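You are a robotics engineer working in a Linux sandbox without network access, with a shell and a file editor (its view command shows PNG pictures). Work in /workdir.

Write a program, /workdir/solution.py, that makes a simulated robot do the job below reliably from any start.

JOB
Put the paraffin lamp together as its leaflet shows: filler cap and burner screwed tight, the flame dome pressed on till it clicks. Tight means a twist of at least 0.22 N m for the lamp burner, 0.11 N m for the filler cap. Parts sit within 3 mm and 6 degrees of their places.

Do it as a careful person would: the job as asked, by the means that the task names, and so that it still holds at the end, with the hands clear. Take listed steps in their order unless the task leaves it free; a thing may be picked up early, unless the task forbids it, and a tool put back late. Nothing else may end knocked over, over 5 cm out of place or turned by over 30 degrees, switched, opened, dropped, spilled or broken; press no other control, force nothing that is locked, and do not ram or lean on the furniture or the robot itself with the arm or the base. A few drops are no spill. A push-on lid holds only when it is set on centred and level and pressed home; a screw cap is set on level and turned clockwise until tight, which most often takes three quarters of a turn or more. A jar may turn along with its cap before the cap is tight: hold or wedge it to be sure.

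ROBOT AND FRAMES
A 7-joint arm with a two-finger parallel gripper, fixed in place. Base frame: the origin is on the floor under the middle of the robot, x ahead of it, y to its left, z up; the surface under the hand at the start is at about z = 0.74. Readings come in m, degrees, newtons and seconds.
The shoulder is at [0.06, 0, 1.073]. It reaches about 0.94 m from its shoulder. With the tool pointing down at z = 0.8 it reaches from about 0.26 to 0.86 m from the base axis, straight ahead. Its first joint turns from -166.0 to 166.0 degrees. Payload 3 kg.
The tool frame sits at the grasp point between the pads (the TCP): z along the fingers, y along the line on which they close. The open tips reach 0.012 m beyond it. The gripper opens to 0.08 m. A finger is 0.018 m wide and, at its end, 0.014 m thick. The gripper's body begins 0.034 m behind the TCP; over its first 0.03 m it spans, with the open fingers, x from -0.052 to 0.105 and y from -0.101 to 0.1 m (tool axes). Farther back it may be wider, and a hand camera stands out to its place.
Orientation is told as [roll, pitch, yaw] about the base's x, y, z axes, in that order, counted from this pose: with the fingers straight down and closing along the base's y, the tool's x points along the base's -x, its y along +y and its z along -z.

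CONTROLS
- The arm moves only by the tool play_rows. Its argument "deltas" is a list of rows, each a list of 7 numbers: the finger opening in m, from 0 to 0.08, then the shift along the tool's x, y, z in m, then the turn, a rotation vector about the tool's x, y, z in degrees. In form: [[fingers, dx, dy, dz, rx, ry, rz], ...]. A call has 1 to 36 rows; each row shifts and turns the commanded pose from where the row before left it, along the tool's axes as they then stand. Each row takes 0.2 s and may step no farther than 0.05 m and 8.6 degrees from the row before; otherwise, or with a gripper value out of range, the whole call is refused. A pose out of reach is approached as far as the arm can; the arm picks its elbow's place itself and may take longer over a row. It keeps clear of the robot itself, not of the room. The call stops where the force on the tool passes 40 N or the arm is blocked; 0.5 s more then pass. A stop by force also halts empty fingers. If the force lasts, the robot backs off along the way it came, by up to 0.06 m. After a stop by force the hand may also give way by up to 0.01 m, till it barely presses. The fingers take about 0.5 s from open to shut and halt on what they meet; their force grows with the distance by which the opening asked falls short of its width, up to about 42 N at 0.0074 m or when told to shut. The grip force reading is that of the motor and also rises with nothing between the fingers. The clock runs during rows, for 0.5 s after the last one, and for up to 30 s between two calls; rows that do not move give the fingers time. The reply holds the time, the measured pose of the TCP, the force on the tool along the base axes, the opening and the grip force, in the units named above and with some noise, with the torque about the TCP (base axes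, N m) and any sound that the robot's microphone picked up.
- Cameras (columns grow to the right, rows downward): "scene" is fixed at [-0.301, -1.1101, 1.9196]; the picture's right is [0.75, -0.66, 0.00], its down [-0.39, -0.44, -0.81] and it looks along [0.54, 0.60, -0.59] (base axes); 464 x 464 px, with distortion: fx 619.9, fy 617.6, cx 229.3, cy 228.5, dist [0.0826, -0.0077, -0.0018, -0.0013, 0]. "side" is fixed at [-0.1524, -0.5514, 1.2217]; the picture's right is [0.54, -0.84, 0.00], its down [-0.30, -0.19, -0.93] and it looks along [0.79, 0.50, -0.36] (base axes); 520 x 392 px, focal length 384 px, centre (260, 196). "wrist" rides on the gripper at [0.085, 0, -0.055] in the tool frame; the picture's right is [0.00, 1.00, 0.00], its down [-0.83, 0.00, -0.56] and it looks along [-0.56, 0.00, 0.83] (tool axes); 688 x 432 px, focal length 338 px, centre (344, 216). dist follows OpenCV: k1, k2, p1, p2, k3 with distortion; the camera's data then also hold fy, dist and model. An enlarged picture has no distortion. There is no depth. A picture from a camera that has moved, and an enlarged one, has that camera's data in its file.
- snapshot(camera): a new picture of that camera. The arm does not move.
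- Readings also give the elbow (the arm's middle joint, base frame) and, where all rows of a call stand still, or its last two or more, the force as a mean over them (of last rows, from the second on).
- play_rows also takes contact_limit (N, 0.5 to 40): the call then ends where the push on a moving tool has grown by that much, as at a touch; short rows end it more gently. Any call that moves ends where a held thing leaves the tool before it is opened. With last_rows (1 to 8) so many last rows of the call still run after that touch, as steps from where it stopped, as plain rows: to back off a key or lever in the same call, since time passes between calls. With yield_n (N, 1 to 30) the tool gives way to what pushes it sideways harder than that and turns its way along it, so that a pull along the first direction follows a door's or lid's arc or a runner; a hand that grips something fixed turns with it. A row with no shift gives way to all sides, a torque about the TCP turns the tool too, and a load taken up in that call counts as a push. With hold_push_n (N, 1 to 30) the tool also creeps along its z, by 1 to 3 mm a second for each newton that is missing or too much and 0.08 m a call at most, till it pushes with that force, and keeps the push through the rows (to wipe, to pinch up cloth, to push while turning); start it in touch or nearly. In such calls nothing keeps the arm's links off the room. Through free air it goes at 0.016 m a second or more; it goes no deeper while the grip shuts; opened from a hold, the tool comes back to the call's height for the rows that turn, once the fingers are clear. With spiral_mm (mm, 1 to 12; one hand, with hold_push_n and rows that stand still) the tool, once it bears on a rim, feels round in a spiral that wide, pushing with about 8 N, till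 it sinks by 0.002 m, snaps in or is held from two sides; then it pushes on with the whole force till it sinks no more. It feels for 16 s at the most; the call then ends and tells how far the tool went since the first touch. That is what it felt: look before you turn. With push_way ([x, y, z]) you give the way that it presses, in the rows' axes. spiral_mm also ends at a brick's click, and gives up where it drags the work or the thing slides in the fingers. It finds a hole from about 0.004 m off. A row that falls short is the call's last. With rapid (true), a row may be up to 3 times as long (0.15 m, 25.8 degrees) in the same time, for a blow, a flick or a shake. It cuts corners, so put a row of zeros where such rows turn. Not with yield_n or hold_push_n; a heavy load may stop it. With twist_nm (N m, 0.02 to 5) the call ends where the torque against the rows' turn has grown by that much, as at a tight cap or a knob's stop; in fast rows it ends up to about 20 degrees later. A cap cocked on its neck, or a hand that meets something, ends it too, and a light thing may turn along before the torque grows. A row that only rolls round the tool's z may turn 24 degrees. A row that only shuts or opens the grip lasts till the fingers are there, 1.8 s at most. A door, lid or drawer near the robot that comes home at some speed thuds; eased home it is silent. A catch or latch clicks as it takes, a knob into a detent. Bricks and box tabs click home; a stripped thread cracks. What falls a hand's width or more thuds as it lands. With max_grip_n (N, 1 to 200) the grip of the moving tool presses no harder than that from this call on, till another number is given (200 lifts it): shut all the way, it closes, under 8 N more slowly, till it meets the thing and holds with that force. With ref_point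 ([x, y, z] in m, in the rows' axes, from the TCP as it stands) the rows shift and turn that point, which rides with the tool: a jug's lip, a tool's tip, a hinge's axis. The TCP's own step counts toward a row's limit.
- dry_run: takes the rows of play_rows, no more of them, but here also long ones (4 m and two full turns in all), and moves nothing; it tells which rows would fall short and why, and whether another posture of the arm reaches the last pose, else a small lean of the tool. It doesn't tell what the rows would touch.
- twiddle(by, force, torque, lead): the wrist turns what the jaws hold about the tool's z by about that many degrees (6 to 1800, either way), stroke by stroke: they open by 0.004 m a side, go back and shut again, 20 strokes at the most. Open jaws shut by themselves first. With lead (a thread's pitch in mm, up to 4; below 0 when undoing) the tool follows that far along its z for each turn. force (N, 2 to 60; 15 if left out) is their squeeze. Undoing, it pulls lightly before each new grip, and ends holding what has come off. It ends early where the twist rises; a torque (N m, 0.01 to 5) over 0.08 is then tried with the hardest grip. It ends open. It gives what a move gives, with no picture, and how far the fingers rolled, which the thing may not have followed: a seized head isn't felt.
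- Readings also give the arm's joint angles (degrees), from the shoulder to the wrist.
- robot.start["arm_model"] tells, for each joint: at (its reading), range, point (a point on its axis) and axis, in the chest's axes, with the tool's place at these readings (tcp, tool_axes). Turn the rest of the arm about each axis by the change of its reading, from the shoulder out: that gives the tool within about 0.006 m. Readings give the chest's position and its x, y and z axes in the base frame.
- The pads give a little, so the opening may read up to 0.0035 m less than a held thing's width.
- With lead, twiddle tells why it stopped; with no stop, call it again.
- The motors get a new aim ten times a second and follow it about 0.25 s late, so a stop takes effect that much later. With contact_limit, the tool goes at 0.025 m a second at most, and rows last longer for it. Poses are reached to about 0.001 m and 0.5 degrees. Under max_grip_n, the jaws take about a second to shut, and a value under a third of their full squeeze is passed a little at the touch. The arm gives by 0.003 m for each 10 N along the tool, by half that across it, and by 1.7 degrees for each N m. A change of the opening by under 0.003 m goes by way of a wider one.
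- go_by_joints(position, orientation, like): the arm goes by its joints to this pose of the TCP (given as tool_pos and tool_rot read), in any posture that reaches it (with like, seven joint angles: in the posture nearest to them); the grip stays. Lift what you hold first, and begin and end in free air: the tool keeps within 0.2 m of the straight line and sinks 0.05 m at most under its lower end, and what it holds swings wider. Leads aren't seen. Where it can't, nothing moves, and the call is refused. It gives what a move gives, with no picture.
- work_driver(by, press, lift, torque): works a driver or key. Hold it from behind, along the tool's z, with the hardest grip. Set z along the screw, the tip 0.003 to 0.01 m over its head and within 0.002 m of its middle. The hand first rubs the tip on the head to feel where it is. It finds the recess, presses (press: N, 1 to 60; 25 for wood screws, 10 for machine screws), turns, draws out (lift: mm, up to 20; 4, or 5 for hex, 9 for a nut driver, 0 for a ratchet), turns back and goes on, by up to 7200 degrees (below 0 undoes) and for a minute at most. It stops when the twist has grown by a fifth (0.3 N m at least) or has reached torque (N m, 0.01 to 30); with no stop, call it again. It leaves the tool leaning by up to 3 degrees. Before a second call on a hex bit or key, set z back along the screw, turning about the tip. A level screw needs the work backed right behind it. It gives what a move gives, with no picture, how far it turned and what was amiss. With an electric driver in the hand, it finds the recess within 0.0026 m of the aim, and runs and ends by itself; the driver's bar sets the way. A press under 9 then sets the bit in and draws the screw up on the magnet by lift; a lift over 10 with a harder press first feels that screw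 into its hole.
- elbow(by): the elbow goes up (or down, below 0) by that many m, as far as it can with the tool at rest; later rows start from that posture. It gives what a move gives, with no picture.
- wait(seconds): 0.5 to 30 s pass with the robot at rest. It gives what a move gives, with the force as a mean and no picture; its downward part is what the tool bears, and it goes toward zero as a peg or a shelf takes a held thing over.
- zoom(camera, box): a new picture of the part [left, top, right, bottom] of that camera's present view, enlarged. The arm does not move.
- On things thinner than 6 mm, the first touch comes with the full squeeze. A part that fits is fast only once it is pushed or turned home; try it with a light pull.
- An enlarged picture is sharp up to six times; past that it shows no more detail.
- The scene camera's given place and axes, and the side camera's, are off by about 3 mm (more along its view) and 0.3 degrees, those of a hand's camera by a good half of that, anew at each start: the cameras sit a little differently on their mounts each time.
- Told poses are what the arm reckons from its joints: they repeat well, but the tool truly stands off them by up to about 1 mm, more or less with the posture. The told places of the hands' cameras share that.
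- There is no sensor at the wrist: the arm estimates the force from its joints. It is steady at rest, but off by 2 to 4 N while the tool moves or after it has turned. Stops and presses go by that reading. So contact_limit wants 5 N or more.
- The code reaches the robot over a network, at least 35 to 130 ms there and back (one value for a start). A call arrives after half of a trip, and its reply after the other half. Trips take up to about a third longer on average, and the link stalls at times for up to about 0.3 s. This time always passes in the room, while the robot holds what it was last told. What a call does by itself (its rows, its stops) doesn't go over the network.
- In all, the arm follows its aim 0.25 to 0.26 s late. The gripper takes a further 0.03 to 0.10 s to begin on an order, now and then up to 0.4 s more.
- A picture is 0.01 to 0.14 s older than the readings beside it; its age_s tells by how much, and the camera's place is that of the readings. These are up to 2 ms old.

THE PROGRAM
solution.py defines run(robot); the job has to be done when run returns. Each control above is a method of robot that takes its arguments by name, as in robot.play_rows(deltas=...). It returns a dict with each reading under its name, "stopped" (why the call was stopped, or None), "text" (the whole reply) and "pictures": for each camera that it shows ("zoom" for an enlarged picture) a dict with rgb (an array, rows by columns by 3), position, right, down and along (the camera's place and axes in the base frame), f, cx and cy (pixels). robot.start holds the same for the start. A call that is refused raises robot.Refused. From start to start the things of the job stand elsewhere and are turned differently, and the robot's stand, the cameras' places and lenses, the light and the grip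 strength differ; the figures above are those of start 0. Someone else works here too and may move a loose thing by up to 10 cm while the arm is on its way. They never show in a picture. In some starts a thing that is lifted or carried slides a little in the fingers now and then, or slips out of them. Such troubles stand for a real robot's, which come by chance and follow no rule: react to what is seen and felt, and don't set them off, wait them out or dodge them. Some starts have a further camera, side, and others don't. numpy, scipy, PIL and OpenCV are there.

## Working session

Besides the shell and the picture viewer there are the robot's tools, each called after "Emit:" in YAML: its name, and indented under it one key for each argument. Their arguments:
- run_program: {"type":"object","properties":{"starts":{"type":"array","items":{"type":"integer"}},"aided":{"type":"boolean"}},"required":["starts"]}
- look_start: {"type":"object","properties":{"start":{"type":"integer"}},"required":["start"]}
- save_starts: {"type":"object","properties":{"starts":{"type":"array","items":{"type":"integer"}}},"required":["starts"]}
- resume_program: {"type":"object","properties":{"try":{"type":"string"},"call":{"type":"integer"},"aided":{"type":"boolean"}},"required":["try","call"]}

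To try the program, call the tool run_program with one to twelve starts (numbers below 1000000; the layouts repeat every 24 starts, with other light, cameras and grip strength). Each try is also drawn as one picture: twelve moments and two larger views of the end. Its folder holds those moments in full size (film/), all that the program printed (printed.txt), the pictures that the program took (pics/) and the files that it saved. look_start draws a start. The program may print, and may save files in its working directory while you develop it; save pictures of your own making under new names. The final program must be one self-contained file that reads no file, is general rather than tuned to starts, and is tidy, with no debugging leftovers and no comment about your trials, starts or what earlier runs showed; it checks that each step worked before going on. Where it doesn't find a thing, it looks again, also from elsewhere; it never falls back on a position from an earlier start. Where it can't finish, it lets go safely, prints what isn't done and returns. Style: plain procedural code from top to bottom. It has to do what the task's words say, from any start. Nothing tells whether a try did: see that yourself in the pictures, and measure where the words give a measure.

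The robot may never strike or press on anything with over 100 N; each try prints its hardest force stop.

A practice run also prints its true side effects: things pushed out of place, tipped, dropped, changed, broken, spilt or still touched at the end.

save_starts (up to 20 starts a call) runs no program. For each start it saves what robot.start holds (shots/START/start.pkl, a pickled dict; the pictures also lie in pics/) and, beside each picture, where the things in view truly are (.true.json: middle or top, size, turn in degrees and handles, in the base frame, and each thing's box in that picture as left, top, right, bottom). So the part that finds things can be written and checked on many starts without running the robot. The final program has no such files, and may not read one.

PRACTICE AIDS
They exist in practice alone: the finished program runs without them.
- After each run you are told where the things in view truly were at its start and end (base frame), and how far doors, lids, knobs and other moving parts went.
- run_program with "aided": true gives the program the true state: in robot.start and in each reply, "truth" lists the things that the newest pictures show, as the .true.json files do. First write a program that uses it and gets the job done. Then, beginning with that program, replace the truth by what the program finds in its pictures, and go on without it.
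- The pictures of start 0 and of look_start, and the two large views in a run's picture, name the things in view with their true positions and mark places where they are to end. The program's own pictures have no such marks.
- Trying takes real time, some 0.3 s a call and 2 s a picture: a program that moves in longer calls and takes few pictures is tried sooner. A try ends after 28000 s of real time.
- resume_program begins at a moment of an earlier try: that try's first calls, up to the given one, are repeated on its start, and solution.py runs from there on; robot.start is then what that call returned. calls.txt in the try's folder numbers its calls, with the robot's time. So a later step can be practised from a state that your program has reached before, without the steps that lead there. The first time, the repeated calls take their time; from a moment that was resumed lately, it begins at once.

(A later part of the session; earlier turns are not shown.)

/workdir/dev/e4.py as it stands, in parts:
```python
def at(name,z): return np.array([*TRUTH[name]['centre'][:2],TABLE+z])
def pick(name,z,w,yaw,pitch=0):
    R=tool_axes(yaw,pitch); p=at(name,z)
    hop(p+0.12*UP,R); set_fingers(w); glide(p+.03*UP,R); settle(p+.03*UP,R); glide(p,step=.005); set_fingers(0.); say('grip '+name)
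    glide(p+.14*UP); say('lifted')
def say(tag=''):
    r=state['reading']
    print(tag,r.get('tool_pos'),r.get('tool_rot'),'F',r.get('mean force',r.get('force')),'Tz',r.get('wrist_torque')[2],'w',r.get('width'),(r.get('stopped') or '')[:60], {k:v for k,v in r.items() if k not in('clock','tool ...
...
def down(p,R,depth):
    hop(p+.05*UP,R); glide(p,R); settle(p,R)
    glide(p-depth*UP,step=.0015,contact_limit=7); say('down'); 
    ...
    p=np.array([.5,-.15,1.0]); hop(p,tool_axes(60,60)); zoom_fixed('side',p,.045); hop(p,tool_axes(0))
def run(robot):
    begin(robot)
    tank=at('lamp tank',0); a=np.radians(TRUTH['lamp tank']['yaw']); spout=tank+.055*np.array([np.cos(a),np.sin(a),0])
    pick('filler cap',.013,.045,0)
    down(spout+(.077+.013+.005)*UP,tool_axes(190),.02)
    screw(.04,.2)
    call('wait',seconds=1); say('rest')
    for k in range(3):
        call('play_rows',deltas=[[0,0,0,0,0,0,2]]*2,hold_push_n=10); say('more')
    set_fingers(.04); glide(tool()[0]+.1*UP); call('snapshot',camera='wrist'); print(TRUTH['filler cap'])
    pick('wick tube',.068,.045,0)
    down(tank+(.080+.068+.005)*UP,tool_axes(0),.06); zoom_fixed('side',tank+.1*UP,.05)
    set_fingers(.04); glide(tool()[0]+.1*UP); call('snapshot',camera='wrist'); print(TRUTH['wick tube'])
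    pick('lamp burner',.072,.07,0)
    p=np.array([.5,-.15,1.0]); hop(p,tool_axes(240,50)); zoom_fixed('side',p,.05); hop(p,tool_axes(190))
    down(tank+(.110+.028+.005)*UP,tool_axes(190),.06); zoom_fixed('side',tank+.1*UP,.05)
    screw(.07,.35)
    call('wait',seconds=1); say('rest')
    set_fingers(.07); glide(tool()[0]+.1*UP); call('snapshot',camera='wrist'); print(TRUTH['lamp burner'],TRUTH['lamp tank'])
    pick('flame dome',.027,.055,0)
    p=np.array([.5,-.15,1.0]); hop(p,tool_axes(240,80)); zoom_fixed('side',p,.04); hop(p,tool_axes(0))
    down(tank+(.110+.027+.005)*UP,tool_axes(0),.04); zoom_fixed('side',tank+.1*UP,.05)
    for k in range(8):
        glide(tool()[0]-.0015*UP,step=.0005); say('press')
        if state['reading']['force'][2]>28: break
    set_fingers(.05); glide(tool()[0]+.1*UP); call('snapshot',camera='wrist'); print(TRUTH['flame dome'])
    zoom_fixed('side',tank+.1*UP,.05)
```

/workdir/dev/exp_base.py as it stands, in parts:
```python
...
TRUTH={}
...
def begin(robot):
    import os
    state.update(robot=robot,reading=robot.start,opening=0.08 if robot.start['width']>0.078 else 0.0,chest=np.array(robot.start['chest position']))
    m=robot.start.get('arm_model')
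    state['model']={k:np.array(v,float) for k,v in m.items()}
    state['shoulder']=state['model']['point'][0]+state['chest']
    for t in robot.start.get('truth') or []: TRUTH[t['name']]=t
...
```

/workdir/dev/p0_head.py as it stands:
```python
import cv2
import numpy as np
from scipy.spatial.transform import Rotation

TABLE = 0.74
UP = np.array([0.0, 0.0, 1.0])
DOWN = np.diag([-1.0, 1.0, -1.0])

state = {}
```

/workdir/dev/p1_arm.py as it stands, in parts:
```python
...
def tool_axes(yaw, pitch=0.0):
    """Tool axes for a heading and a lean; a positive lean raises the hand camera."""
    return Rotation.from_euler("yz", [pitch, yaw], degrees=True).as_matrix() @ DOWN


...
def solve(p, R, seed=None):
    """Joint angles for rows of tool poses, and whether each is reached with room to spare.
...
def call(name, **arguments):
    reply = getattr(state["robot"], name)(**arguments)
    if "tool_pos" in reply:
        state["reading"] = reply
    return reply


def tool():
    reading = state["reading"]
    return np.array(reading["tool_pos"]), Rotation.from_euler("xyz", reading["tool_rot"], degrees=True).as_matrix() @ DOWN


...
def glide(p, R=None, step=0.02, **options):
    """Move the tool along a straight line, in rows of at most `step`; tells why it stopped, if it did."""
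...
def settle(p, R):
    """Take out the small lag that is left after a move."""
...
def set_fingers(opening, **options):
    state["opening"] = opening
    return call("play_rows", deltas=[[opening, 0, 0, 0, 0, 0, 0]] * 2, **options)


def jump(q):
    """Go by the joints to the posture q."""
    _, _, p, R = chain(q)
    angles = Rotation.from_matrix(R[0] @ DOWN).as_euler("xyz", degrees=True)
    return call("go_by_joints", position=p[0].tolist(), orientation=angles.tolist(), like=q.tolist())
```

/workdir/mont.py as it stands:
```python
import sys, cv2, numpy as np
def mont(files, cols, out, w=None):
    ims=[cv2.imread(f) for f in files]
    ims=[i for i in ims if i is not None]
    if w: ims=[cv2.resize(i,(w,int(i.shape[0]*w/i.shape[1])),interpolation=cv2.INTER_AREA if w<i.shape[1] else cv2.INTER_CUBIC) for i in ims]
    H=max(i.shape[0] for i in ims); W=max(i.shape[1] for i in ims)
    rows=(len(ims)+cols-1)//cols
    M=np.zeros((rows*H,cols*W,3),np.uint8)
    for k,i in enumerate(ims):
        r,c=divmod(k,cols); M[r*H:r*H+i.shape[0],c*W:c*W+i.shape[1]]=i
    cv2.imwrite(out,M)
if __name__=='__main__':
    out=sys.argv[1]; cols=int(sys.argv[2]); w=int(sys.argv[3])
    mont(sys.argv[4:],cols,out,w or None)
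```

Emit:
run_program:
  starts: [5]
  aided: true

```text
start 5: the program ran to its end; ended at 373 s after 245 calls; force stops 0; side effects: none; picture: runs/007_start5/film.png
truly, at the start (base frame, m): lamp tank middle [0.673, 0.029, 0.78], turned 1.0 degrees; wick tube middle [0.57, -0.257, 0.78], turned 51.0 degrees; shade ring middle [0.472, 0.142, 0.746], turned 143.0 degrees; lamp chimney middle [0.686, 0.182, 0.807], turned 99.0 degrees; lamp shade middle [0.739, 0.387, 0.782], turned -171.0 degrees; filler cap middle [0.6, -0.091, 0.749], turned -82.0 degrees; lamp burner middle [0.687, -0.285, 0.799], turned -84.0 degrees; flame dome middle [0.53, -0.1, 0.757], turned 71.0 degrees
truly, at the end (base frame, m): lamp tank middle [0.673, 0.03, 0.78], turned 1.0 degrees; wick tube middle [0.672, 0.03, 0.809], turned 53.0 degrees; shade ring middle [0.472, 0.142, 0.746], turned 143.0 degrees; lamp chimney middle [0.686, 0.182, 0.807], turned 99.0 degrees; lamp shade middle [0.739, 0.387, 0.782], turned -171.0 degrees; filler cap middle [0.728, 0.031, 0.816], turned 112.0 degrees; lamp burner middle [0.673, 0.03, 0.826], turned 90.0 degrees; flame dome middle [0.673, 0.03, 0.844], turned 70.0 degrees; wooden wick holder middle [0.682, -0.245, 0.768], turned -84.0 degrees; lamp leaflet middle [0.953, -0.129, 0.873], turned -87.0 degrees
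2, 10.6] Tz 0.09 w 0.0531  
turn [0.6727, 0.0291, 0.8413] [0.0, -0.1, 93.9] F [-5.1, 4.6, 8.2] Tz 0.09 w 0.0531  
turn [0.6724, 0.0292, 0.841] [0.0, -0.1, 45.8] F [-8.3, 4.2, 7.2] Tz 0.06 w 0.0531  
turn [0.6724, 0.0296, 0.8407] [0.0, 0.1, -2.0] F [-9.8, 6.4, 10.0] Tz 0.17 w 0.0531  
turn [0.6725, 0.0299, 0.8405] [0.0, 0.1, -50.2] F [-10.4, 7.2, 10.3] Tz 0.0 w 0.0531  
turn [0.6728, 0.0299, 0.8402] [0.0, 0.1, -98.1] F [-9.8, 8.7, 9.9] Tz 0.0 w 0.0531  
turn [0.6729, 0.0292, 0.8401] [0.0, 0.3, 142.3] F [-3.9, 0.5, 9.1] Tz 0.06 w 0.0524  
turn [0.6726, 0.029, 0.8398] [0.0, 0.1, 94.4] F [-6.5, 3.2, 10.0] Tz 0.02 w 0.0524  
turn [0.6725, 0.0294, 0.8395] [0.0, 0.0, 46.2] F [-6.7, 3.2, 11.7] Tz -0.03 w 0.0524  
turn [0.6724, 0.0298, 0.8393] [0.0, 0.0, -1.6] F [-7.1, 2.7, 11.1] Tz 0.1 w 0.0524  
turn [0.6729, 0.0295, 0.8391] [0.0, -0.1, -44.3] F [-2.8, 4.7, 2.4] Tz -0.04 w 0.0524 stopped in row 6: the torque grew by the amount asked; the c 
rest [0.6729, 0.0295, 0.8391] [0.0, -0.1, -44.1] F [-3.43, 3.81, 2.91] Tz -0.41 w 0.0524  
{'name': 'lamp burner', 'centre': [0.673, 0.03, 0.826], 'size': [0.059, 0.059, 0.031], 'yaw': 90.0, 'tilt': 0, 'foot_top_z': [0.811, 0.842]} {'name': 'lamp tank', 'centre': [0.673, 0.03, 0.78], 'size': [0.156, 0.156, 0.08], 'yaw': 1.0, 'tilt': 0, 'foot_top_z': [0.74, 0.82]}
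grip flame dome [0.5292, -0.1003, 0.7662] [0.3, -0.3, -0.1] F [-3.77, 2.94, 1.69] Tz 0.04 w 0.0342  
lifted [0.5303, -0.0994, 0.9069] [0.3, -0.3, -0.1] F [-3.2, 3.5, -1.4] Tz -0.12 w 0.0342  
down [0.6727, 0.0292, 0.8543] [0.0, 0.1, 0.0] F [2.2, -0.1, 1.4] Tz -0.03 w 0.0342 stopped in row 22: the force on the tool changed by as much  
press [0.6728, 0.0292, 0.8541] [0.0, 0.0, 0.0] F [0.8, -0.2, 5.3] Tz 0.0 w 0.0342  
press [0.6728, 0.0292, 0.8541] [0.0, 0.0, 0.0] F [0.2, -0.2, 7.3] Tz 0.03 w 0.0342  
press [0.6728, 0.0292, 0.8541] [0.0, 0.0, 0.0] F [-0.8, -0.2, 9.2] Tz 0.07 w 0.0342  
press [0.6728, 0.0292, 0.854] [0.0, -0.1, 0.0] F [-3.1, -0.5, 13.4] Tz 0.08 w 0.0342  {'heard': 'snap'}
press [0.6728, 0.0292, 0.854] [0.0, -0.1, 0.0] F [-3.6, -0.7, 14.4] Tz 0.03 w 0.0342  
press [0.6728, 0.0292, 0.854] [0.0, -0.2, 0.1] F [-6.1, -0.7, 18.9] Tz 0.03 w 0.0342  
press [0.6728, 0.0292, 0.854] [0.0, -0.2, 0.1] F [-6.8, -0.8, 20.7] Tz -0.01 w 0.0342  
press [0.6728, 0.0292, 0.8539] [0.0, -0.2, 0.1] F [-8.2, -0.6, 24.5] Tz 0.05 w 0.0342  
{'name': 'flame dome', 'centre': [0.673, 0.03, 0.844], 'size': [0.034, 0.034, 0.035], 'yaw': 70.0, 'tilt': 0, 'foot_top_z': [0.827, 0.862]}
```

```bash
cd /workdir; head -42 runs/007_start5/printed.txt | cut -c1-150;  python3 mont.py tmp/a.png 4 420 $(ls runs/007_start5/pics/*.png | tail -n +4)
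```

```text
grip filler cap [0.6021, -0.0894, 0.7675] [3.0, -1.5, 0.8] F [-5.92, 2.73, 27.21] Tz 0.47 w 0.0253  
lifted [0.6007, -0.0859, 0.879] [0.0, 0.1, 0.0] F [-1.0, 2.3, -1.8] Tz -0.08 w 0.0253  
down [0.7282, 0.0294, 0.8359] [0.0, 0.3, -169.9] F [0.4, 0.5, 1.1] Tz 0.01 w 0.0255 stopped in row 3: the force on the tool changed by as much a 
turn [0.7283, 0.0288, 0.8356] [0.0, 0.3, 142.1] F [-6.8, -2.6, 10.3] Tz 0.06 w 0.0255  
turn [0.7278, 0.0285, 0.8353] [-0.2, -0.1, 94.1] F [-7.1, -1.4, 8.4] Tz 0.06 w 0.0255  
turn [0.7274, 0.0286, 0.835] [-0.1, 0.0, 46.3] F [-10.4, -0.6, 11.8] Tz -0.01 w 0.0255  
turn [0.7272, 0.0291, 0.8347] [0.1, 0.0, -1.9] F [-6.5, 0.0, 6.2] Tz 0.05 w 0.0255  
turn [0.7276, 0.0299, 0.8345] [0.0, -0.2, -49.8] F [-11.1, 2.3, 10.0] Tz 0.05 w 0.0255  
turn [0.7281, 0.0299, 0.8343] [0.1, 0.2, -97.8] F [-7.3, 6.7, 11.7] Tz -0.06 w 0.0255  
turn [0.7289, 0.0286, 0.8339] [0.0, 0.0, 141.6] F [-5.9, -4.3, 11.3] Tz -0.05 w 0.0255  
turn [0.7281, 0.0285, 0.8338] [0.0, 0.3, 93.6] F [-4.7, -2.2, 8.9] Tz 0.0 w 0.0256  
turn [0.7275, 0.0288, 0.8335] [0.1, 0.4, 45.7] F [-8.2, -2.5, 11.7] Tz 0.04 w 0.0256  
turn [0.7273, 0.0293, 0.8332] [-0.2, 0.0, -2.2] F [-6.6, 0.6, 7.9] Tz -0.03 w 0.0255  
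turn [0.7277, 0.0298, 0.8329] [-0.1, -0.2, -50.1] F [-8.2, 0.5, 9.0] Tz -0.02 w 0.0255  
turn [0.7282, 0.0298, 0.8328] [0.0, 0.1, -98.3] F [-5.0, 1.0, 11.1] Tz -0.01 w 0.0255  
turn [0.7285, 0.0294, 0.8324] [0.0, 0.3, 141.8] F [-4.0, -2.4, 6.8] Tz 0.14 w 0.0255  
turn [0.7285, 0.0292, 0.832] [-0.1, 0.2, 93.7] F [-4.1, -2.2, 11.3] Tz -0.07 w 0.0253  
turn [0.7283, 0.0293, 0.8318] [-0.1, -0.1, 45.9] F [-6.6, -1.7, 12.3] Tz -0.01 w 0.0256  
turn [0.7282, 0.0296, 0.8315] [-0.2, -0.4, -2.3] F [-4.6, -0.2, 9.2] Tz 0.05 w 0.0256  
turn [0.7284, 0.0296, 0.8314] [0.1, -0.2, -50.0] F [-6.1, 2.4, 12.1] Tz -0.12 w 0.0256  
turn [0.7285, 0.0296, 0.8311] [0.1, -0.2, -98.1] F [-6.3, 3.2, 10.9] Tz -0.08 w 0.0256  
turn [0.7283, 0.0296, 0.831] [0.0, 0.2, 141.9] F [-3.7, -0.5, 7.6] Tz 0.1 w 0.0255  
turn [0.7285, 0.0295, 0.8306] [0.0, 0.0, 93.9] F [-6.1, 0.1, 11.2] Tz -0.03 w 0.0255  
turn [0.7284, 0.0294, 0.8305] [0.0, -0.4, 46.1] F [-9.6, 2.1, 11.5] Tz -0.09 w 0.0255  
turn [0.7284, 0.0294, 0.8302] [0.0, -0.4, -2.1] F [-4.0, 1.7, 8.3] Tz -0.16 w 0.0255  
turn [0.7297, 0.0288, 0.8301] [0.2, -0.5, -36.7] F [-3.2, 3.5, 0.2] Tz -0.14 w 0.0255 stopped in row 5: the torque grew by the amount asked; the c 
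rest [0.7297, 0.0288, 0.8301] [0.2, -0.5, -36.7] F [-3.42, 3.64, 0.34] Tz -0.11 w 0.0255  
more [0.7302, 0.0284, 0.8301] [0.2, -0.7, -40.1] F [-7.6, 3.9, 14.2] Tz 0.11 w 0.0253  
more [0.7304, 0.0279, 0.83] [0.1, -0.4, -44.2] F [-3.3, 1.5, 7.7] Tz 0.07 w 0.0255  
more [0.7306, 0.0273, 0.8298] [0.0, -0.3, -48.3] F [-8.3, 0.7, 10.5] Tz -0.04 w 0.0255  
{'name': 'filler cap', 'centre': [0.728, 0.03, 0.816], 'size': [0.027, 0.027, 0.017], 'yaw': 112.0, 'tilt': 0, 'foot_top_z': [0.808, 0.825]}
grip wick tube [0.5705, -0.2576, 0.8077] [-0.3, 0.2, 0.2] F [-1.58, 2.42, 0.22] Tz -0.02 w 0.0183  
lifted [0.57, -0.2571, 0.9479] [-0.2, 0.3, 0.2] F [0.5, 2.2, -2.9] Tz -0.05 w 0.0183  
down [0.6731, 0.029, 0.8375] [-0.1, -0.1, 0.0] F [0.4, -0.2, 0.5] Tz -0.06 w 0.0182 stopped in row 5: the force on the tool changed by as much a 
{'name': 'wick tube', 'centre': [0.673, 0.029, 0.809], 'size': [0.031, 0.031, 0.079], 'yaw': 52.0, 'tilt': 0, 'foot_top_z': [0.77, 0.849]}
grip lamp burner [0.6866, -0.2856, 0.8121] [-0.2, -0.2, 0.0] F [-1.54, 0.03, -1.52] Tz -0.07 w 0.0531  
lifted [0.6869, -0.2855, 0.9514] [-0.2, -0.1, 0.0] F [-0.4, -0.3, -2.5] Tz -0.05 w 0.0531  
IK fail [ 0.5  -0.15  1.  ]
down [0.6729, 0.0286, 0.8454] [0.1, -0.2, -169.9] F [-1.1, 0.7, 0.9] Tz 0.07 w 0.0529 stopped in row 27: the force on the tool changed by as much  
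turn [0.6731, 0.0289, 0.8449] [-0.1, 0.1, 141.9] F [-4.0, 2.7, 10.5] Tz 0.12 w 0.0529  
turn [0.6735, 0.0289, 0.8445] [0.0, 0.2, 94.2] F [-2.4, 2.1, 9.9] Tz 0.1 w 0.0529  
turn [0.6738, 0.0288, 0.8442] [-0.1, 0.0, 46.1] F [-3.2, 2.5, 9.9] Tz 0.13 w 0.0529  
```

View /workdir/tmp/a.png

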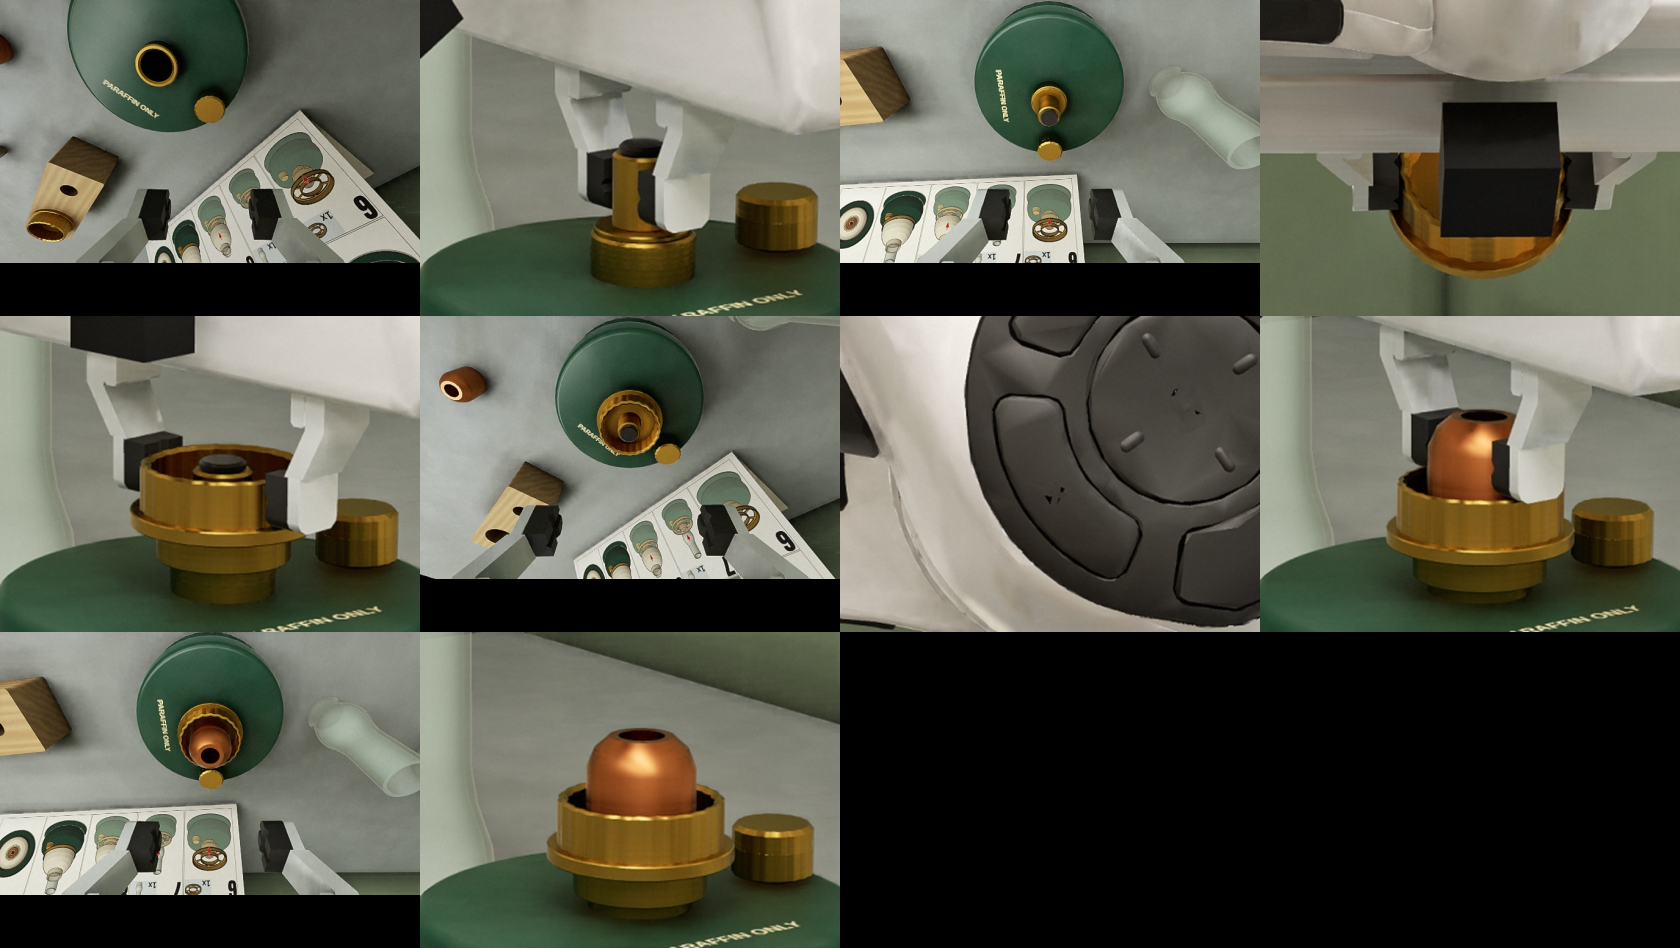

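```bash
cd /workdir; python3 - <<'EOF'
s=open('dev/e4.py').read()
s=s[:s.index('def run(robot)')]
open('dev/exp_help.py','w').write(s)
EOF
cat > dev/e5.py <<'EOF'
def spin(total,w):
    left=total
    while left>0:
        a=min(left,280); n=int(np.ceil(a/10))
        call('play_rows',deltas=[[0,0,0,0,0,0,a/n]]*n,hold_push_n=6); say('spin'); left-=a
        set_fingers(w); p=tool()[0]; y=190-a
        call('play_rows',deltas=[[w,0,0,0,0,0,-a/n]]*n); settle(p,tool_axes(190)); set_fingers(0.)
def creep(n):
    out=[]
    for k in range(n):
        r=call('play_rows',deltas=[[0,0,0,0,0,0,2.5],[0,0,0,0,0,0,2.5]])
        out.append((r['tool_rot'][2],r['wrist_torque'][2],r['force'][2])+((r['heard'],) if 'heard' in r else ()))
    print(' '.join(str(o) for o in out))
def run(robot):
    begin(robot)
    tank=at('lamp tank',0); a=np.radians(TRUTH['lamp tank']['yaw']); spout=tank+.055*np.array([np.cos(a),np.sin(a),0])
    pick('filler cap',.012,.045,59)
    down(spout+(.077+.012+.005)*UP,tool_axes(190),.02)
    spin(980,.04); call('play_rows',deltas=[[0,0,0,0,0,0,1]]*5,hold_push_n=10)
    creep(45); say()
    set_fingers(.04); glide(tool()[0]+.1*UP); call('snapshot',camera='wrist'); print(TRUTH['filler cap'],TRUTH['lamp tank'])
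    pick('wick tube',.066,.045,0)
    down(tank+(.080+.066+.005)*UP,tool_axes(0),.06)
    set_fingers(.04); glide(tool()[0]+.1*UP)
    pick('lamp burner',.072,.07,0)
    down(tank+(.110+.028+.005)*UP,tool_axes(190),.06)
    spin(700,.07); call('play_rows',deltas=[[0,0,0,0,0,0,1]]*5,hold_push_n=15)
    creep(45); say()
    set_fingers(.07); glide(tool()[0]+.1*UP); call('snapshot',camera='wrist'); print(TRUTH['lamp burner'],TRUTH['lamp tank'])
EOF
cat dev/p0_head.py dev/p1_arm.py dev/exp_base.py dev/exp_help.py dev/e5.py > solution.py
```

```text
(no output)
```

Emit:
run_program:
  starts: [5]
  aided: true

```text
start 5: the program ran to its end; ended at 314 s after 222 calls; force stops 1, the hardest at 40 N; side effects: none; picture: runs/008_start5/film.png
truly, at the start (base frame, m): lamp tank middle [0.673, 0.029, 0.78], turned 1.0 degrees; wick tube middle [0.57, -0.257, 0.78], turned 51.0 degrees; shade ring middle [0.472, 0.142, 0.746], turned 143.0 degrees; lamp chimney middle [0.686, 0.182, 0.807], turned 99.0 degrees; lamp shade middle [0.739, 0.387, 0.782], turned -171.0 degrees; filler cap middle [0.6, -0.091, 0.749], turned -82.0 degrees; lamp burner middle [0.687, -0.285, 0.799], turned -84.0 degrees; flame dome middle [0.53, -0.1, 0.757], turned 71.0 degrees
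truly, at the end (base frame, m): lamp tank middle [0.673, 0.03, 0.78], turned 1.0 degrees; wick tube middle [0.674, 0.03, 0.809], turned 52.0 degrees; shade ring middle [0.472, 0.142, 0.746], turned 143.0 degrees; lamp chimney middle [0.686, 0.182, 0.807], turned 99.0 degrees; lamp shade middle [0.739, 0.387, 0.782], turned -171.0 degrees; filler cap middle [0.728, 0.031, 0.818], turned -70.0 degrees; lamp burner middle [0.673, 0.03, 0.827], turned -105.0 degrees; flame dome middle [0.53, -0.1, 0.757], turned 71.0 degrees; wooden wick holder middle [0.682, -0.245, 0.768], turned -84.0 degrees; lamp leaflet middle [0.953, -0.129, 0.873], turned -87.0 degrees
 '1, the hardest at 40 N'}
lifted [0.5693, -0.2569, 0.9455] [0.0, 0.0, -0.1] F [-2.0, 1.7, -2.0] Tz -0.08 w 0.0183  {'stops so far': '1, the hardest at 40 N'}
down [0.6731, 0.0296, 0.8362] [0.1, -0.1, 0.0] F [-0.5, 0.2, -0.7] Tz -0.04 w 0.0182 stopped in row 4: the force on the tool changed by as much a {'stops so far': '1, the hardest at 40 N'}
grip lamp burner [0.6868, -0.285, 0.8127] [0.0, -0.1, 0.0] F [-0.2, -0.92, 0.1] Tz 0.05 w 0.0531  {'stops so far': '1, the hardest at 40 N'}
lifted [0.687, -0.2857, 0.9522] [0.0, -0.1, 0.0] F [0.0, 0.1, -1.4] Tz -0.16 w 0.0531  {'stops so far': '1, the hardest at 40 N'}
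down [0.6729, 0.0293, 0.8456] [0.0, 0.0, -170.2] F [1.5, -2.0, 0.8] Tz 0.02 w 0.0529 stopped in row 27: the force on the tool changed by as much  {'stops so far': '1, the hardest at 40 N'}
spin [0.6729, 0.0292, 0.844] [0.1, -0.1, -90.2] F [-2.8, 2.1, 5.4] Tz -0.03 w 0.0529  {'stops so far': '1, the hardest at 40 N'}
spin [0.673, 0.0291, 0.842] [-0.1, 0.0, -89.8] F [-4.8, 4.0, 5.1] Tz 0.02 w 0.0526  {'stops so far': '1, the hardest at 40 N'}
spin [0.6728, 0.0291, 0.8412] [0.0, 0.0, 49.9] F [-5.8, -0.5, 7.4] Tz -0.08 w 0.0532  {'stops so far': '1, the hardest at 40 N'}
(-179.9, -0.02, 15.8) (174.8, -0.03, 15.5) (170.0, -0.02, 15.3) (164.7, 0.01, 16.1) (160.0, -0.09, 16.4) (155.0, -0.02, 17.2) (149.8, 0.11, 16.4) (145.0, -0.02, 15.4) (139.7, -0.01, 16.8) (134.9, -0.04, 12.1) (130.0, 0.04, 14.0) (125.0, -0.16, 12.2) (120.0, -0.07, 15.1) (115.0, 0.03, 14.5) (110.1, 0.05, 10.5) (104.9, 0.09, 14.6) (100.0, 0.02, 16.4) (94.7, 0.01, 15.1) (89.9, 0.08, 10.9) (84.8, 0.04, 9.6) (79.7, 0.02, 12.5) (74.9, -0.08, 10.5) (69.9, 0.03, 12.3) (65.0, -0.04, 12.8) (59.7, 0.03, 14.3) (54.8, -0.07, 13.6) (49.9, -0.08, 13.5) (44.7, 0.02, 13.7) (40.0, 0.02, 13.9) (35.1, -0.15, 12.8) (29.8, -0.02, 14.1) (24.9, 0.0, 13.8) (20.0, 0.06, 14.8) (14.7, -0.08, 13.2) (9.8, -0.06, 13.5) (5.0, 0.06, 12.4) (-0.2, -0.02, 12.5) (-4.9, -0.09, 13.0) (-10.3, -0.15, 14.4) (-15.1, -0.04, 14.8) (-20.0, -0.21, 15.7) (-24.9, -0.02, 16.6) (-30.2, -0.06, 16.5) (-35.2, -0.13, 15.4) (-40.0, -0.01, 16.4)
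 [0.6731, 0.0292, 0.8398] [0.0, -0.3, -40.0] F [-4.6, 2.6, 16.4] Tz -0.01 w 0.0526  {'stops so far': '1, the hardest at 40 N'}
{'name': 'lamp burner', 'centre': [0.673, 0.03, 0.827], 'size': [0.059, 0.059, 0.031], 'yaw': -105.0, 'tilt': 0, 'foot_top_z': [0.812, 0.843]} {'name': 'lamp tank', 'centre': [0.673, 0.03, 0.78], 'size': [0.156, 0.156, 0.08], 'yaw': 1.0, 'tilt': 0, 'foot_top_z': [0.74, 0.82]}
```

```bash
cd /workdir; cat $(ls -d runs/* | tail -1)/printed.txt | head -9
```

```text
grip filler cap [0.5999, -0.091, 0.7524] [0.0, 0.0, 59.0] F [0.04, -0.83, 1.36] Tz -0.04 w 0.0262  
lifted [0.5997, -0.091, 0.8913] [0.1, -0.1, 59.0] F [0.7, -0.7, -0.8] Tz 0.04 w 0.0262  
down [0.7278, 0.0299, 0.826] [-0.2, -0.1, -170.0] F [0.4, -0.4, 0.9] Tz 0.08 w 0.026 stopped in row 7: the force on the tool changed by as much a 
spin [0.7278, 0.0299, 0.8244] [0.1, 0.0, -89.9] F [-5.3, 2.4, 5.6] Tz -0.03 w 0.026  
spin [0.7277, 0.0307, 0.8228] [0.1, 0.0, -90.1] F [-3.8, 5.3, 5.0] Tz 0.02 w 0.0259  
spin [0.7279, 0.0301, 0.821] [0.1, 0.2, -89.9] F [-5.2, 0.5, 6.5] Tz -0.13 w 0.0263  
spin [0.7279, 0.0305, 0.8205] [0.2, 0.1, -153.1] F [-3.1, 3.9, 0.1] Tz -0.09 w 0.026  {'out of reach, approached as far as the arm can': 'row 1 (row 1: joint 7 at its end (1 is at the shoulder); short by 0.0 m and 10.0 degrees)', 'stops so far': '1, the hardest at 40 N'}
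(-153.2, -0.03, 2.6) (-153.2, -0.01, 2.5) (-153.2, -0.01, 2.7) (-153.2, -0.02, 2.6) (-153.2, -0.03, 2.6) (-153.2, -0.01, 2.6) (-153.2, -0.02, 2.6) (-153.2, -0.02, 2.6) (-153.2, -0.01, 2.7) (-153.2, 0.0, 2.7) (-153.2, 0.01, 2.6) (-153.2, 0.01, 2.6) (-153.2, 0.0, 2.5) (-153.2, 0.0, 2.5) (-153.2, 0.0, 2.6) (-153.2, 0.02, 2.6) (-153.2, 0.04, 2.5) (-153.2, 0.04, 2.5) (-153.2, 0.04, 2.5) (-153.2, 0.05, 2.5) (-153.2, 0.05, 2.5) (-153.2, 0.04, 2.6) (-153.2, 0.03, 2.7) (-153.2, 0.01, 2.6) (-153.2, 0.02, 2.7) (-153.2, 0.02, 2.8) (-153.2, 0.02, 2.9) (-153.2, 0.01, 2.9) (-153.2, 0.0, 2.8) (-153.2, -0.02, 2.9) (-153.2, 0.0, 3.0) (-153.2, -0.04, 3.0) (-153.2, -0.01, 3.1) (-153.2, -0.02, 3.1) (-153.2, -0.04, 3.0) (-153.2, -0.04, 2.8) (-153.2, -0.04, 2.9) (-153.2, -0.04, 2.8) (-153.2, -0.05, 2.8) (-153.2, -0.04, 2.7) (-153.2, -0.05, 2.8) (-153.2, -0.06, 2.9) (-153.2, -0.07, 2.9) (-153.2, -0.07, 2.9) (-153.2, -0.06, 2.9)
 [0.7276, 0.0303, 0.8203] [0.0, 0.0, -153.2] F [-4.6, 2.2, 2.9] Tz -0.06 w 0.026  {'stops so far': '1, the hardest at 40 N'}
```

```bash
cd /workdir; sed -n 20,48p runs/008_start5/calls.txt | cut -c1-160; ls runs/008_start5/film
```

```text
20 24.9 s play_rows
21 25.7 s play_rows
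22 26.5 s play_rows
23 27.2 s play_rows
24 28.0 s play_rows
25 30.1 s play_rows
26 36.3 s play_rows
27 37.7 s play_rows
28 43.9 s play_rows
29 44.7 s play_rows
30 45.5 s play_rows
31 46.2 s play_rows
32 47.0 s play_rows
33 48.2 s play_rows
34 54.4 s play_rows
35 56.0 s play_rows
36 62.2 s play_rows
37 63.0 s play_rows
38 63.8 s play_rows
39 64.6 s play_rows
40 65.3 s play_rows
41 66.5 s play_rows
42 72.7 s play_rows
43 74.3 s play_rows
44 76.8 s play_rows
45 81.1 s play_rows
46 83.0 s play_rows
47 83.8 s play_rows
48 84.6 s play_rows
00_0s.png
01_17s.png
02_36s.png
03_62s.png
04_87s.png
05_107s.png
06_133s.png
07_158s.png
08_189s.png
09_230s.png
10_270s.png
11_314s.png
```

```bash
cd /workdir; cat > dev/e5.py <<'EOF'
def run(robot):
    print(robot.start['text']); print(list(robot.start))
    robot.snapshot(camera='wrist'); robot.zoom(camera='side',box=[150,110,290,215])
EOF
cp dev/e5.py solution.py
```

```text
(no output)
```

Emit:
resume_program:
  try: "008_start5"
  call: 44
  aided: true

```text
start 5: the program ran to its end; ended at 77 s after 2 calls; force stops 1, the hardest at 40 N; side effects: pl tank is still touched; picture: runs/009_start5/film.png
truly, at the start (base frame, m): lamp tank middle [0.673, 0.029, 0.78], turned 1.0 degrees; wick tube middle [0.57, -0.257, 0.78], turned 51.0 degrees; shade ring middle [0.472, 0.142, 0.746], turned 143.0 degrees; lamp chimney middle [0.686, 0.182, 0.807], turned 99.0 degrees; lamp shade middle [0.739, 0.387, 0.782], turned -171.0 degrees; filler cap middle [0.6, -0.091, 0.749], turned -82.0 degrees; lamp burner middle [0.687, -0.285, 0.799], turned -84.0 degrees; flame dome middle [0.53, -0.1, 0.757], turned 71.0 degrees
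truly, at the end (base frame, m): lamp tank middle [0.673, 0.029, 0.78], turned 1.0 degrees; wick tube middle [0.57, -0.257, 0.78], turned 51.0 degrees; shade ring middle [0.472, 0.142, 0.746], turned 143.0 degrees; lamp chimney middle [0.686, 0.182, 0.807], turned 99.0 degrees; lamp shade middle [0.739, 0.387, 0.782], turned -171.0 degrees; filler cap middle [0.728, 0.03, 0.818], turned -68.0 degrees; lamp burner middle [0.687, -0.285, 0.799], turned -84.0 degrees; flame dome middle [0.53, -0.1, 0.757], turned 71.0 degrees; lamp leaflet middle [0.953, -0.129, 0.873], turned -87.0 degrees; wooden wick holder middle [0.682, -0.245, 0.768], turned -84.0 degrees
clock: 76.8
tool_pos: [0.7273, 0.0312, 0.8184]
tool_rot: [0.0, 0.4, -10.9]
force: [-2.4, 0.9, 1.4]
wrist_torque: [0.05, -0.36, -0.03]
width: 0.0402
finger_force: 0.0
joint angles: [18.5, 41.9, -17.6, 98.3, 17.4, 42.9, 3.1]
elbow: [0.3239, 0.062, 1.2562]
joints allow a turn about the tool's z of: [130.0, -250.0]
chest position: [-0.0, 0.0003, 1.073]
chest axes: [[1.0, 0.0, 0.0], [0.0, 1.0, 0.0], [0.0, 0.0, 1.0]]
stops so far: 1, the hardest at 40 N
stopped in row 10: the force on the tool passed its limit at 40 N (the readings are from after the stop); the commanded pose is now the measured one
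['stopped', 'text', 'clock', 'tool_pos', 'tool_rot', 'force', 'wrist_torque', 'width', 'finger_force', 'joint angles', 'elbow', "joints allow a turn about the tool's z of", 'chest position', 'chest axes', 'stops so far', 'stopped in row 10', 'truth', 'pictures', 'arm_model']
```

```bash
cd /workdir
cat > dev/e5.py <<'EOF'
def spin(total,w):
    left=total
    while left>0:
        a=min(left,280); n=int(np.ceil(a/10))
        call('play_rows',deltas=[[0,0,0,0,0,0,a/n]]*n,hold_push_n=6); say('spin'); left-=a
        glide(tool()[0]+.002*UP); set_fingers(w); p=tool()[0]; y=190-a
        call('play_rows',deltas=[[w,0,0,0,0,0,-a/n]]*n); settle(p,tool_axes(190)); set_fingers(0.)
def creep(n):
    out=[]
    for k in range(n):
        r=call('play_rows',deltas=[[0,0,0,0,0,0,2],[0,0,0,0,0,0,2]])
        out.append(f"{r['tool_rot'][2]}:{r['wrist_torque'][2]}"+(r['heard'] if 'heard' in r else ''))
    print(' '.join(out))
def run(robot):
    begin(robot)
    tank=at('lamp tank',0); a=np.radians(TRUTH['lamp tank']['yaw']); spout=tank+.055*np.array([np.cos(a),np.sin(a),0])
    pick('filler cap',.016,.045,59)
    down(spout+(.077+.016+.005)*UP,tool_axes(190),.02)
    spin(1020,.036); call('play_rows',deltas=[[0,0,0,0,0,0,1]]*5,hold_push_n=10)
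    creep(50); say()
    set_fingers(.04); glide(tool()[0]+.1*UP); call('snapshot',camera='wrist'); print(TRUTH['filler cap'],TRUTH['lamp tank'])
    pick('wick tube',.066,.045,0)
    down(tank+(.080+.066+.005)*UP,tool_axes(0),.06)
    set_fingers(.04); glide(tool()[0]+.1*UP)
    pick('lamp burner',.074,.07,0)
    down(tank+(.110+.030+.005)*UP,tool_axes(190),.06)
    spin(1020,.064); call('play_rows',deltas=[[0,0,0,0,0,0,1]]*5,hold_push_n=15)
    creep(50); say()
    set_fingers(.07); glide(tool()[0]+.1*UP); call('snapshot',camera='wrist'); print(TRUTH['lamp burner'],TRUTH['lamp tank'])
EOF
cat dev/p0_head.py dev/p1_arm.py dev/exp_base.py dev/exp_help.py dev/e5.py > solution.py
```

```text
(no output)
```

Emit:
run_program:
  starts: [5]
  aided: true

```text
start 5: the program ran to its end; ended at 347 s after 244 calls; force stops 1, the hardest at 40 N; side effects: none; picture: runs/010_start5/film.png
truly, at the start (base frame, m): lamp tank middle [0.673, 0.029, 0.78], turned 1.0 degrees; wick tube middle [0.57, -0.257, 0.78], turned 51.0 degrees; shade ring middle [0.472, 0.142, 0.746], turned 143.0 degrees; lamp chimney middle [0.686, 0.182, 0.807], turned 99.0 degrees; lamp shade middle [0.739, 0.387, 0.782], turned -171.0 degrees; filler cap middle [0.6, -0.091, 0.749], turned -82.0 degrees; lamp burner middle [0.687, -0.285, 0.799], turned -84.0 degrees; flame dome middle [0.53, -0.1, 0.757], turned 71.0 degrees
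truly, at the end (base frame, m): lamp tank middle [0.674, 0.03, 0.78], turned 0.0 degrees; wick tube middle [0.674, 0.029, 0.809], turned 51.0 degrees; shade ring middle [0.472, 0.142, 0.746], turned 143.0 degrees; lamp chimney middle [0.686, 0.182, 0.807], turned 99.0 degrees; lamp shade middle [0.739, 0.387, 0.782], turned -171.0 degrees; filler cap middle [0.729, 0.03, 0.816], turned 48.0 degrees; lamp burner middle [0.674, 0.03, 0.826], turned 85.0 degrees; flame dome middle [0.53, -0.1, 0.757], turned 71.0 degrees; wooden wick holder middle [0.682, -0.245, 0.768], turned -84.0 degrees; lamp leaflet middle [0.953, -0.129, 0.873], turned -87.0 degrees
} {'name': 'lamp tank', 'centre': [0.673, 0.03, 0.78], 'size': [0.156, 0.156, 0.08], 'yaw': 1.0, 'tilt': 0, 'foot_top_z': [0.74, 0.82]}
grip wick tube [0.5696, -0.2575, 0.8057] [0.1, -0.2, 0.0] F [-1.4, 0.54, 1.33] Tz 0.07 w 0.0183  {'stops so far': '1, the hardest at 40 N'}
lifted [0.5694, -0.256, 0.9459] [0.1, -0.1, 0.0] F [-0.8, 0.1, -0.6] Tz -0.11 w 0.0183  {'stops so far': '1, the hardest at 40 N'}
down [0.6733, 0.0288, 0.8353] [0.1, 0.0, 0.0] F [-1.9, -0.7, -0.2] Tz -0.12 w 0.0182 stopped in row 5: the force on the tool changed by as much a {'stops so far': '1, the hardest at 40 N'}
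grip lamp burner [0.6869, -0.2844, 0.8146] [-0.3, 0.1, -0.1] F [-2.11, -0.62, -1.62] Tz 0.07 w 0.0529  {'stops so far': '1, the hardest at 40 N'}
lifted [0.6869, -0.2852, 0.9534] [-0.3, 0.2, -0.1] F [-0.5, 1.1, -5.2] Tz 0.01 w 0.0529  {'stops so far': '1, the hardest at 40 N'}
down [0.6729, 0.029, 0.8474] [0.2, 0.2, -170.3] F [-0.7, 1.2, -0.1] Tz 0.01 w 0.0528 stopped in row 29: the force on the tool changed by as much  {'stops so far': '1, the hardest at 40 N'}
spin [0.6733, 0.0289, 0.8459] [0.1, 0.1, -90.3] F [-7.4, 6.2, 5.4] Tz -0.06 w 0.0528  {'stops so far': '1, the hardest at 40 N'}
spin [0.6734, 0.0291, 0.8442] [0.1, 0.2, -90.0] F [-6.7, 3.9, 3.3] Tz 0.0 w 0.0526  {'stops so far': '1, the hardest at 40 N'}
spin [0.6734, 0.0296, 0.8418] [-0.1, 0.0, -90.1] F [-11.1, 6.2, 7.1] Tz -0.1 w 0.0532  {'stops so far': '1, the hardest at 40 N'}
spin [0.6735, 0.0293, 0.8407] [0.0, 0.1, 10.2] F [-5.7, 4.3, 6.3] Tz 0.14 w 0.0524  {'stops so far': '1, the hardest at 40 N'}
-179.0:0.04 177.2:0.07 173.0:-0.03 168.9:0.02 165.2:0.02 161.0:0.09 157.1:0.07 152.9:-0.02 149.1:0.08 144.9:0.03 141.0:-0.02 137.0:-0.02 133.0:-0.07 129.0:-0.04 125.2:0.01 121.0:0.21 117.8:0.14 114.1:0.49 110.4:0.81 106.1:0.7 102.2:0.59 97.8:0.48 93.7:0.21 89.2:0.26 86.2:0.63 82.2:0.69 77.9:0.49 73.6:0.52 69.8:0.35 65.4:0.25 62.4:0.71 58.2:0.47 54.1:0.4 49.9:0.44 45.5:0.11 41.5:0.16 38.4:0.67 34.4:0.61 30.2:0.61 25.7:0.33 21.2:0.22 17.8:0.23 14.0:0.7 10.2:0.55 6.0:0.48 1.5:0.22 -2.7:0.14 -5.7:0.7 -9.8:0.69 -14.0:0.48
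 [0.6753, 0.0292, 0.8389] [0.0, -0.3, -14.0] F [-6.0, 2.7, 10.8] Tz 0.48 w 0.0532  {'stops so far': '1, the hardest at 40 N'}
{'name': 'lamp burner', 'centre': [0.674, 0.03, 0.826], 'size': [0.059, 0.059, 0.031], 'yaw': 85.0, 'tilt': 0, 'foot_top_z': [0.811, 0.842]} {'name': 'lamp tank', 'centre': [0.674, 0.03, 0.78], 'size': [0.156, 0.156, 0.08], 'yaw': 0.0, 'tilt': 0, 'foot_top_z': [0.74, 0.82]}
```

```bash
cd /workdir; cat $(ls -d runs/* | tail -1)/printed.txt | head -10
```

```text
grip filler cap [0.5998, -0.0914, 0.7558] [0.0, 0.0, 59.1] F [1.64, -0.28, 0.18] Tz 0.08 w 0.026  
lifted [0.5997, -0.0904, 0.8952] [0.1, 0.0, 59.1] F [0.2, -1.4, -2.0] Tz 0.04 w 0.026  
down [0.7278, 0.0297, 0.8299] [0.1, 0.2, -169.8] F [-0.3, -1.4, 2.7] Tz 0.19 w 0.026 stopped in row 9: the force on the tool changed by as much a 
spin [0.7279, 0.0299, 0.8282] [0.0, 0.0, -90.0] F [-4.3, 2.1, 8.3] Tz 0.05 w 0.0259  
spin [0.7277, 0.0303, 0.827] [0.0, -0.1, -89.9] F [-5.0, 1.3, 7.0] Tz 0.04 w 0.0258  
spin [0.7281, 0.0295, 0.8253] [0.0, -0.4, -90.4] F [-0.6, 1.5, 4.1] Tz 0.03 w 0.026  
spin [0.729, 0.0305, 0.8243] [-0.1, -0.3, 9.9] F [3.1, 2.2, 5.8] Tz -0.01 w 0.0259  
-178.9:0.1 177.2:0.04 172.8:0.1 169.1:0.09 165.0:0.15 161.2:0.04 157.1:0.08 153.1:0.12 149.4:0.12 145.5:0.24 141.4:0.16 137.4:0.25 133.3:0.24 129.2:0.28 125.2:0.31 121.4:0.2 117.2:0.22 113.3:0.1 109.2:0.23 105.7:0.39 101.4:0.42 97.4:0.24 93.1:0.27 89.3:0.23 85.1:0.15 81.3:0.11 77.7:0.41 73.5:0.32 69.4:0.3 65.3:0.15 61.4:0.13 57.3:0.18 53.3:0.22 49.3:0.35 45.3:0.13 41.2:0.25 37.5:0.32 33.4:0.13 29.2:0.18 25.2:0.1 21.1:0.16 17.2:0.23 13.5:0.36 9.6:0.34 5.4:0.28 1.4:0.17 -3.0:0.09 -7.0:0.17 -10.7:0.26 -14.6:0.32
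 [0.7291, 0.0303, 0.8183] [0.0, 0.0, -14.6] F [-1.9, 1.0, 4.0] Tz 0.32 w 0.026  
{'name': 'filler cap', 'centre': [0.728, 0.031, 0.816], 'size': [0.027, 0.027, 0.017], 'yaw': 49.0, 'tilt': 0, 'foot_top_z': [0.808, 0.825]} {'name': 'lamp tank', 'centre': [0.673, 0.03, 0.78], 'size': [0.156, 0.156, 0.08], 'yaw': 1.0, 'tilt': 0, 'foot_top_z': [0.74, 0.82]}
```

```bash
cd /workdir
cat > dev/e6.py <<'EOF'
SURVEY=[(0.38,1.15,25,0,-5),(0.38,1.15,-8,0,-5),(0.38,1.15,-40,0,-5),(0.48,1.16,-35,0,25),(0.48,1.16,15,0,25),(0.62,1.13,20,180,40),(0.62,1.13,-8,180,40),(0.62,1.13,-35,180,40)]
def run(robot):
    begin(robot); set_fingers(0.004); log=[]
    for r,z,az,dy,pitch in SURVEY:
        p=np.array([.06+r*np.cos(np.radians(az)),r*np.sin(np.radians(az)),z]); q,ok=solve(p,tool_axes(az+dy,pitch)); jump(q[0])
        pic=call('snapshot',camera='wrist')['pictures']['wrist']; log.append((pic,tool(),state['reading']['width']))
        if not ok[0]: print('fail',r,z,az)
    r=set_fingers(0.); print(r['finger_force'],TRUTH.get('lamp leaflet'))
    pickle.dump((TRUTH,log),open('survey.pkl','wb'))
EOF
cat dev/p0_head.py dev/p1_arm.py dev/exp_base.py dev/e6.py > solution.py
```

```text
(no output)
```

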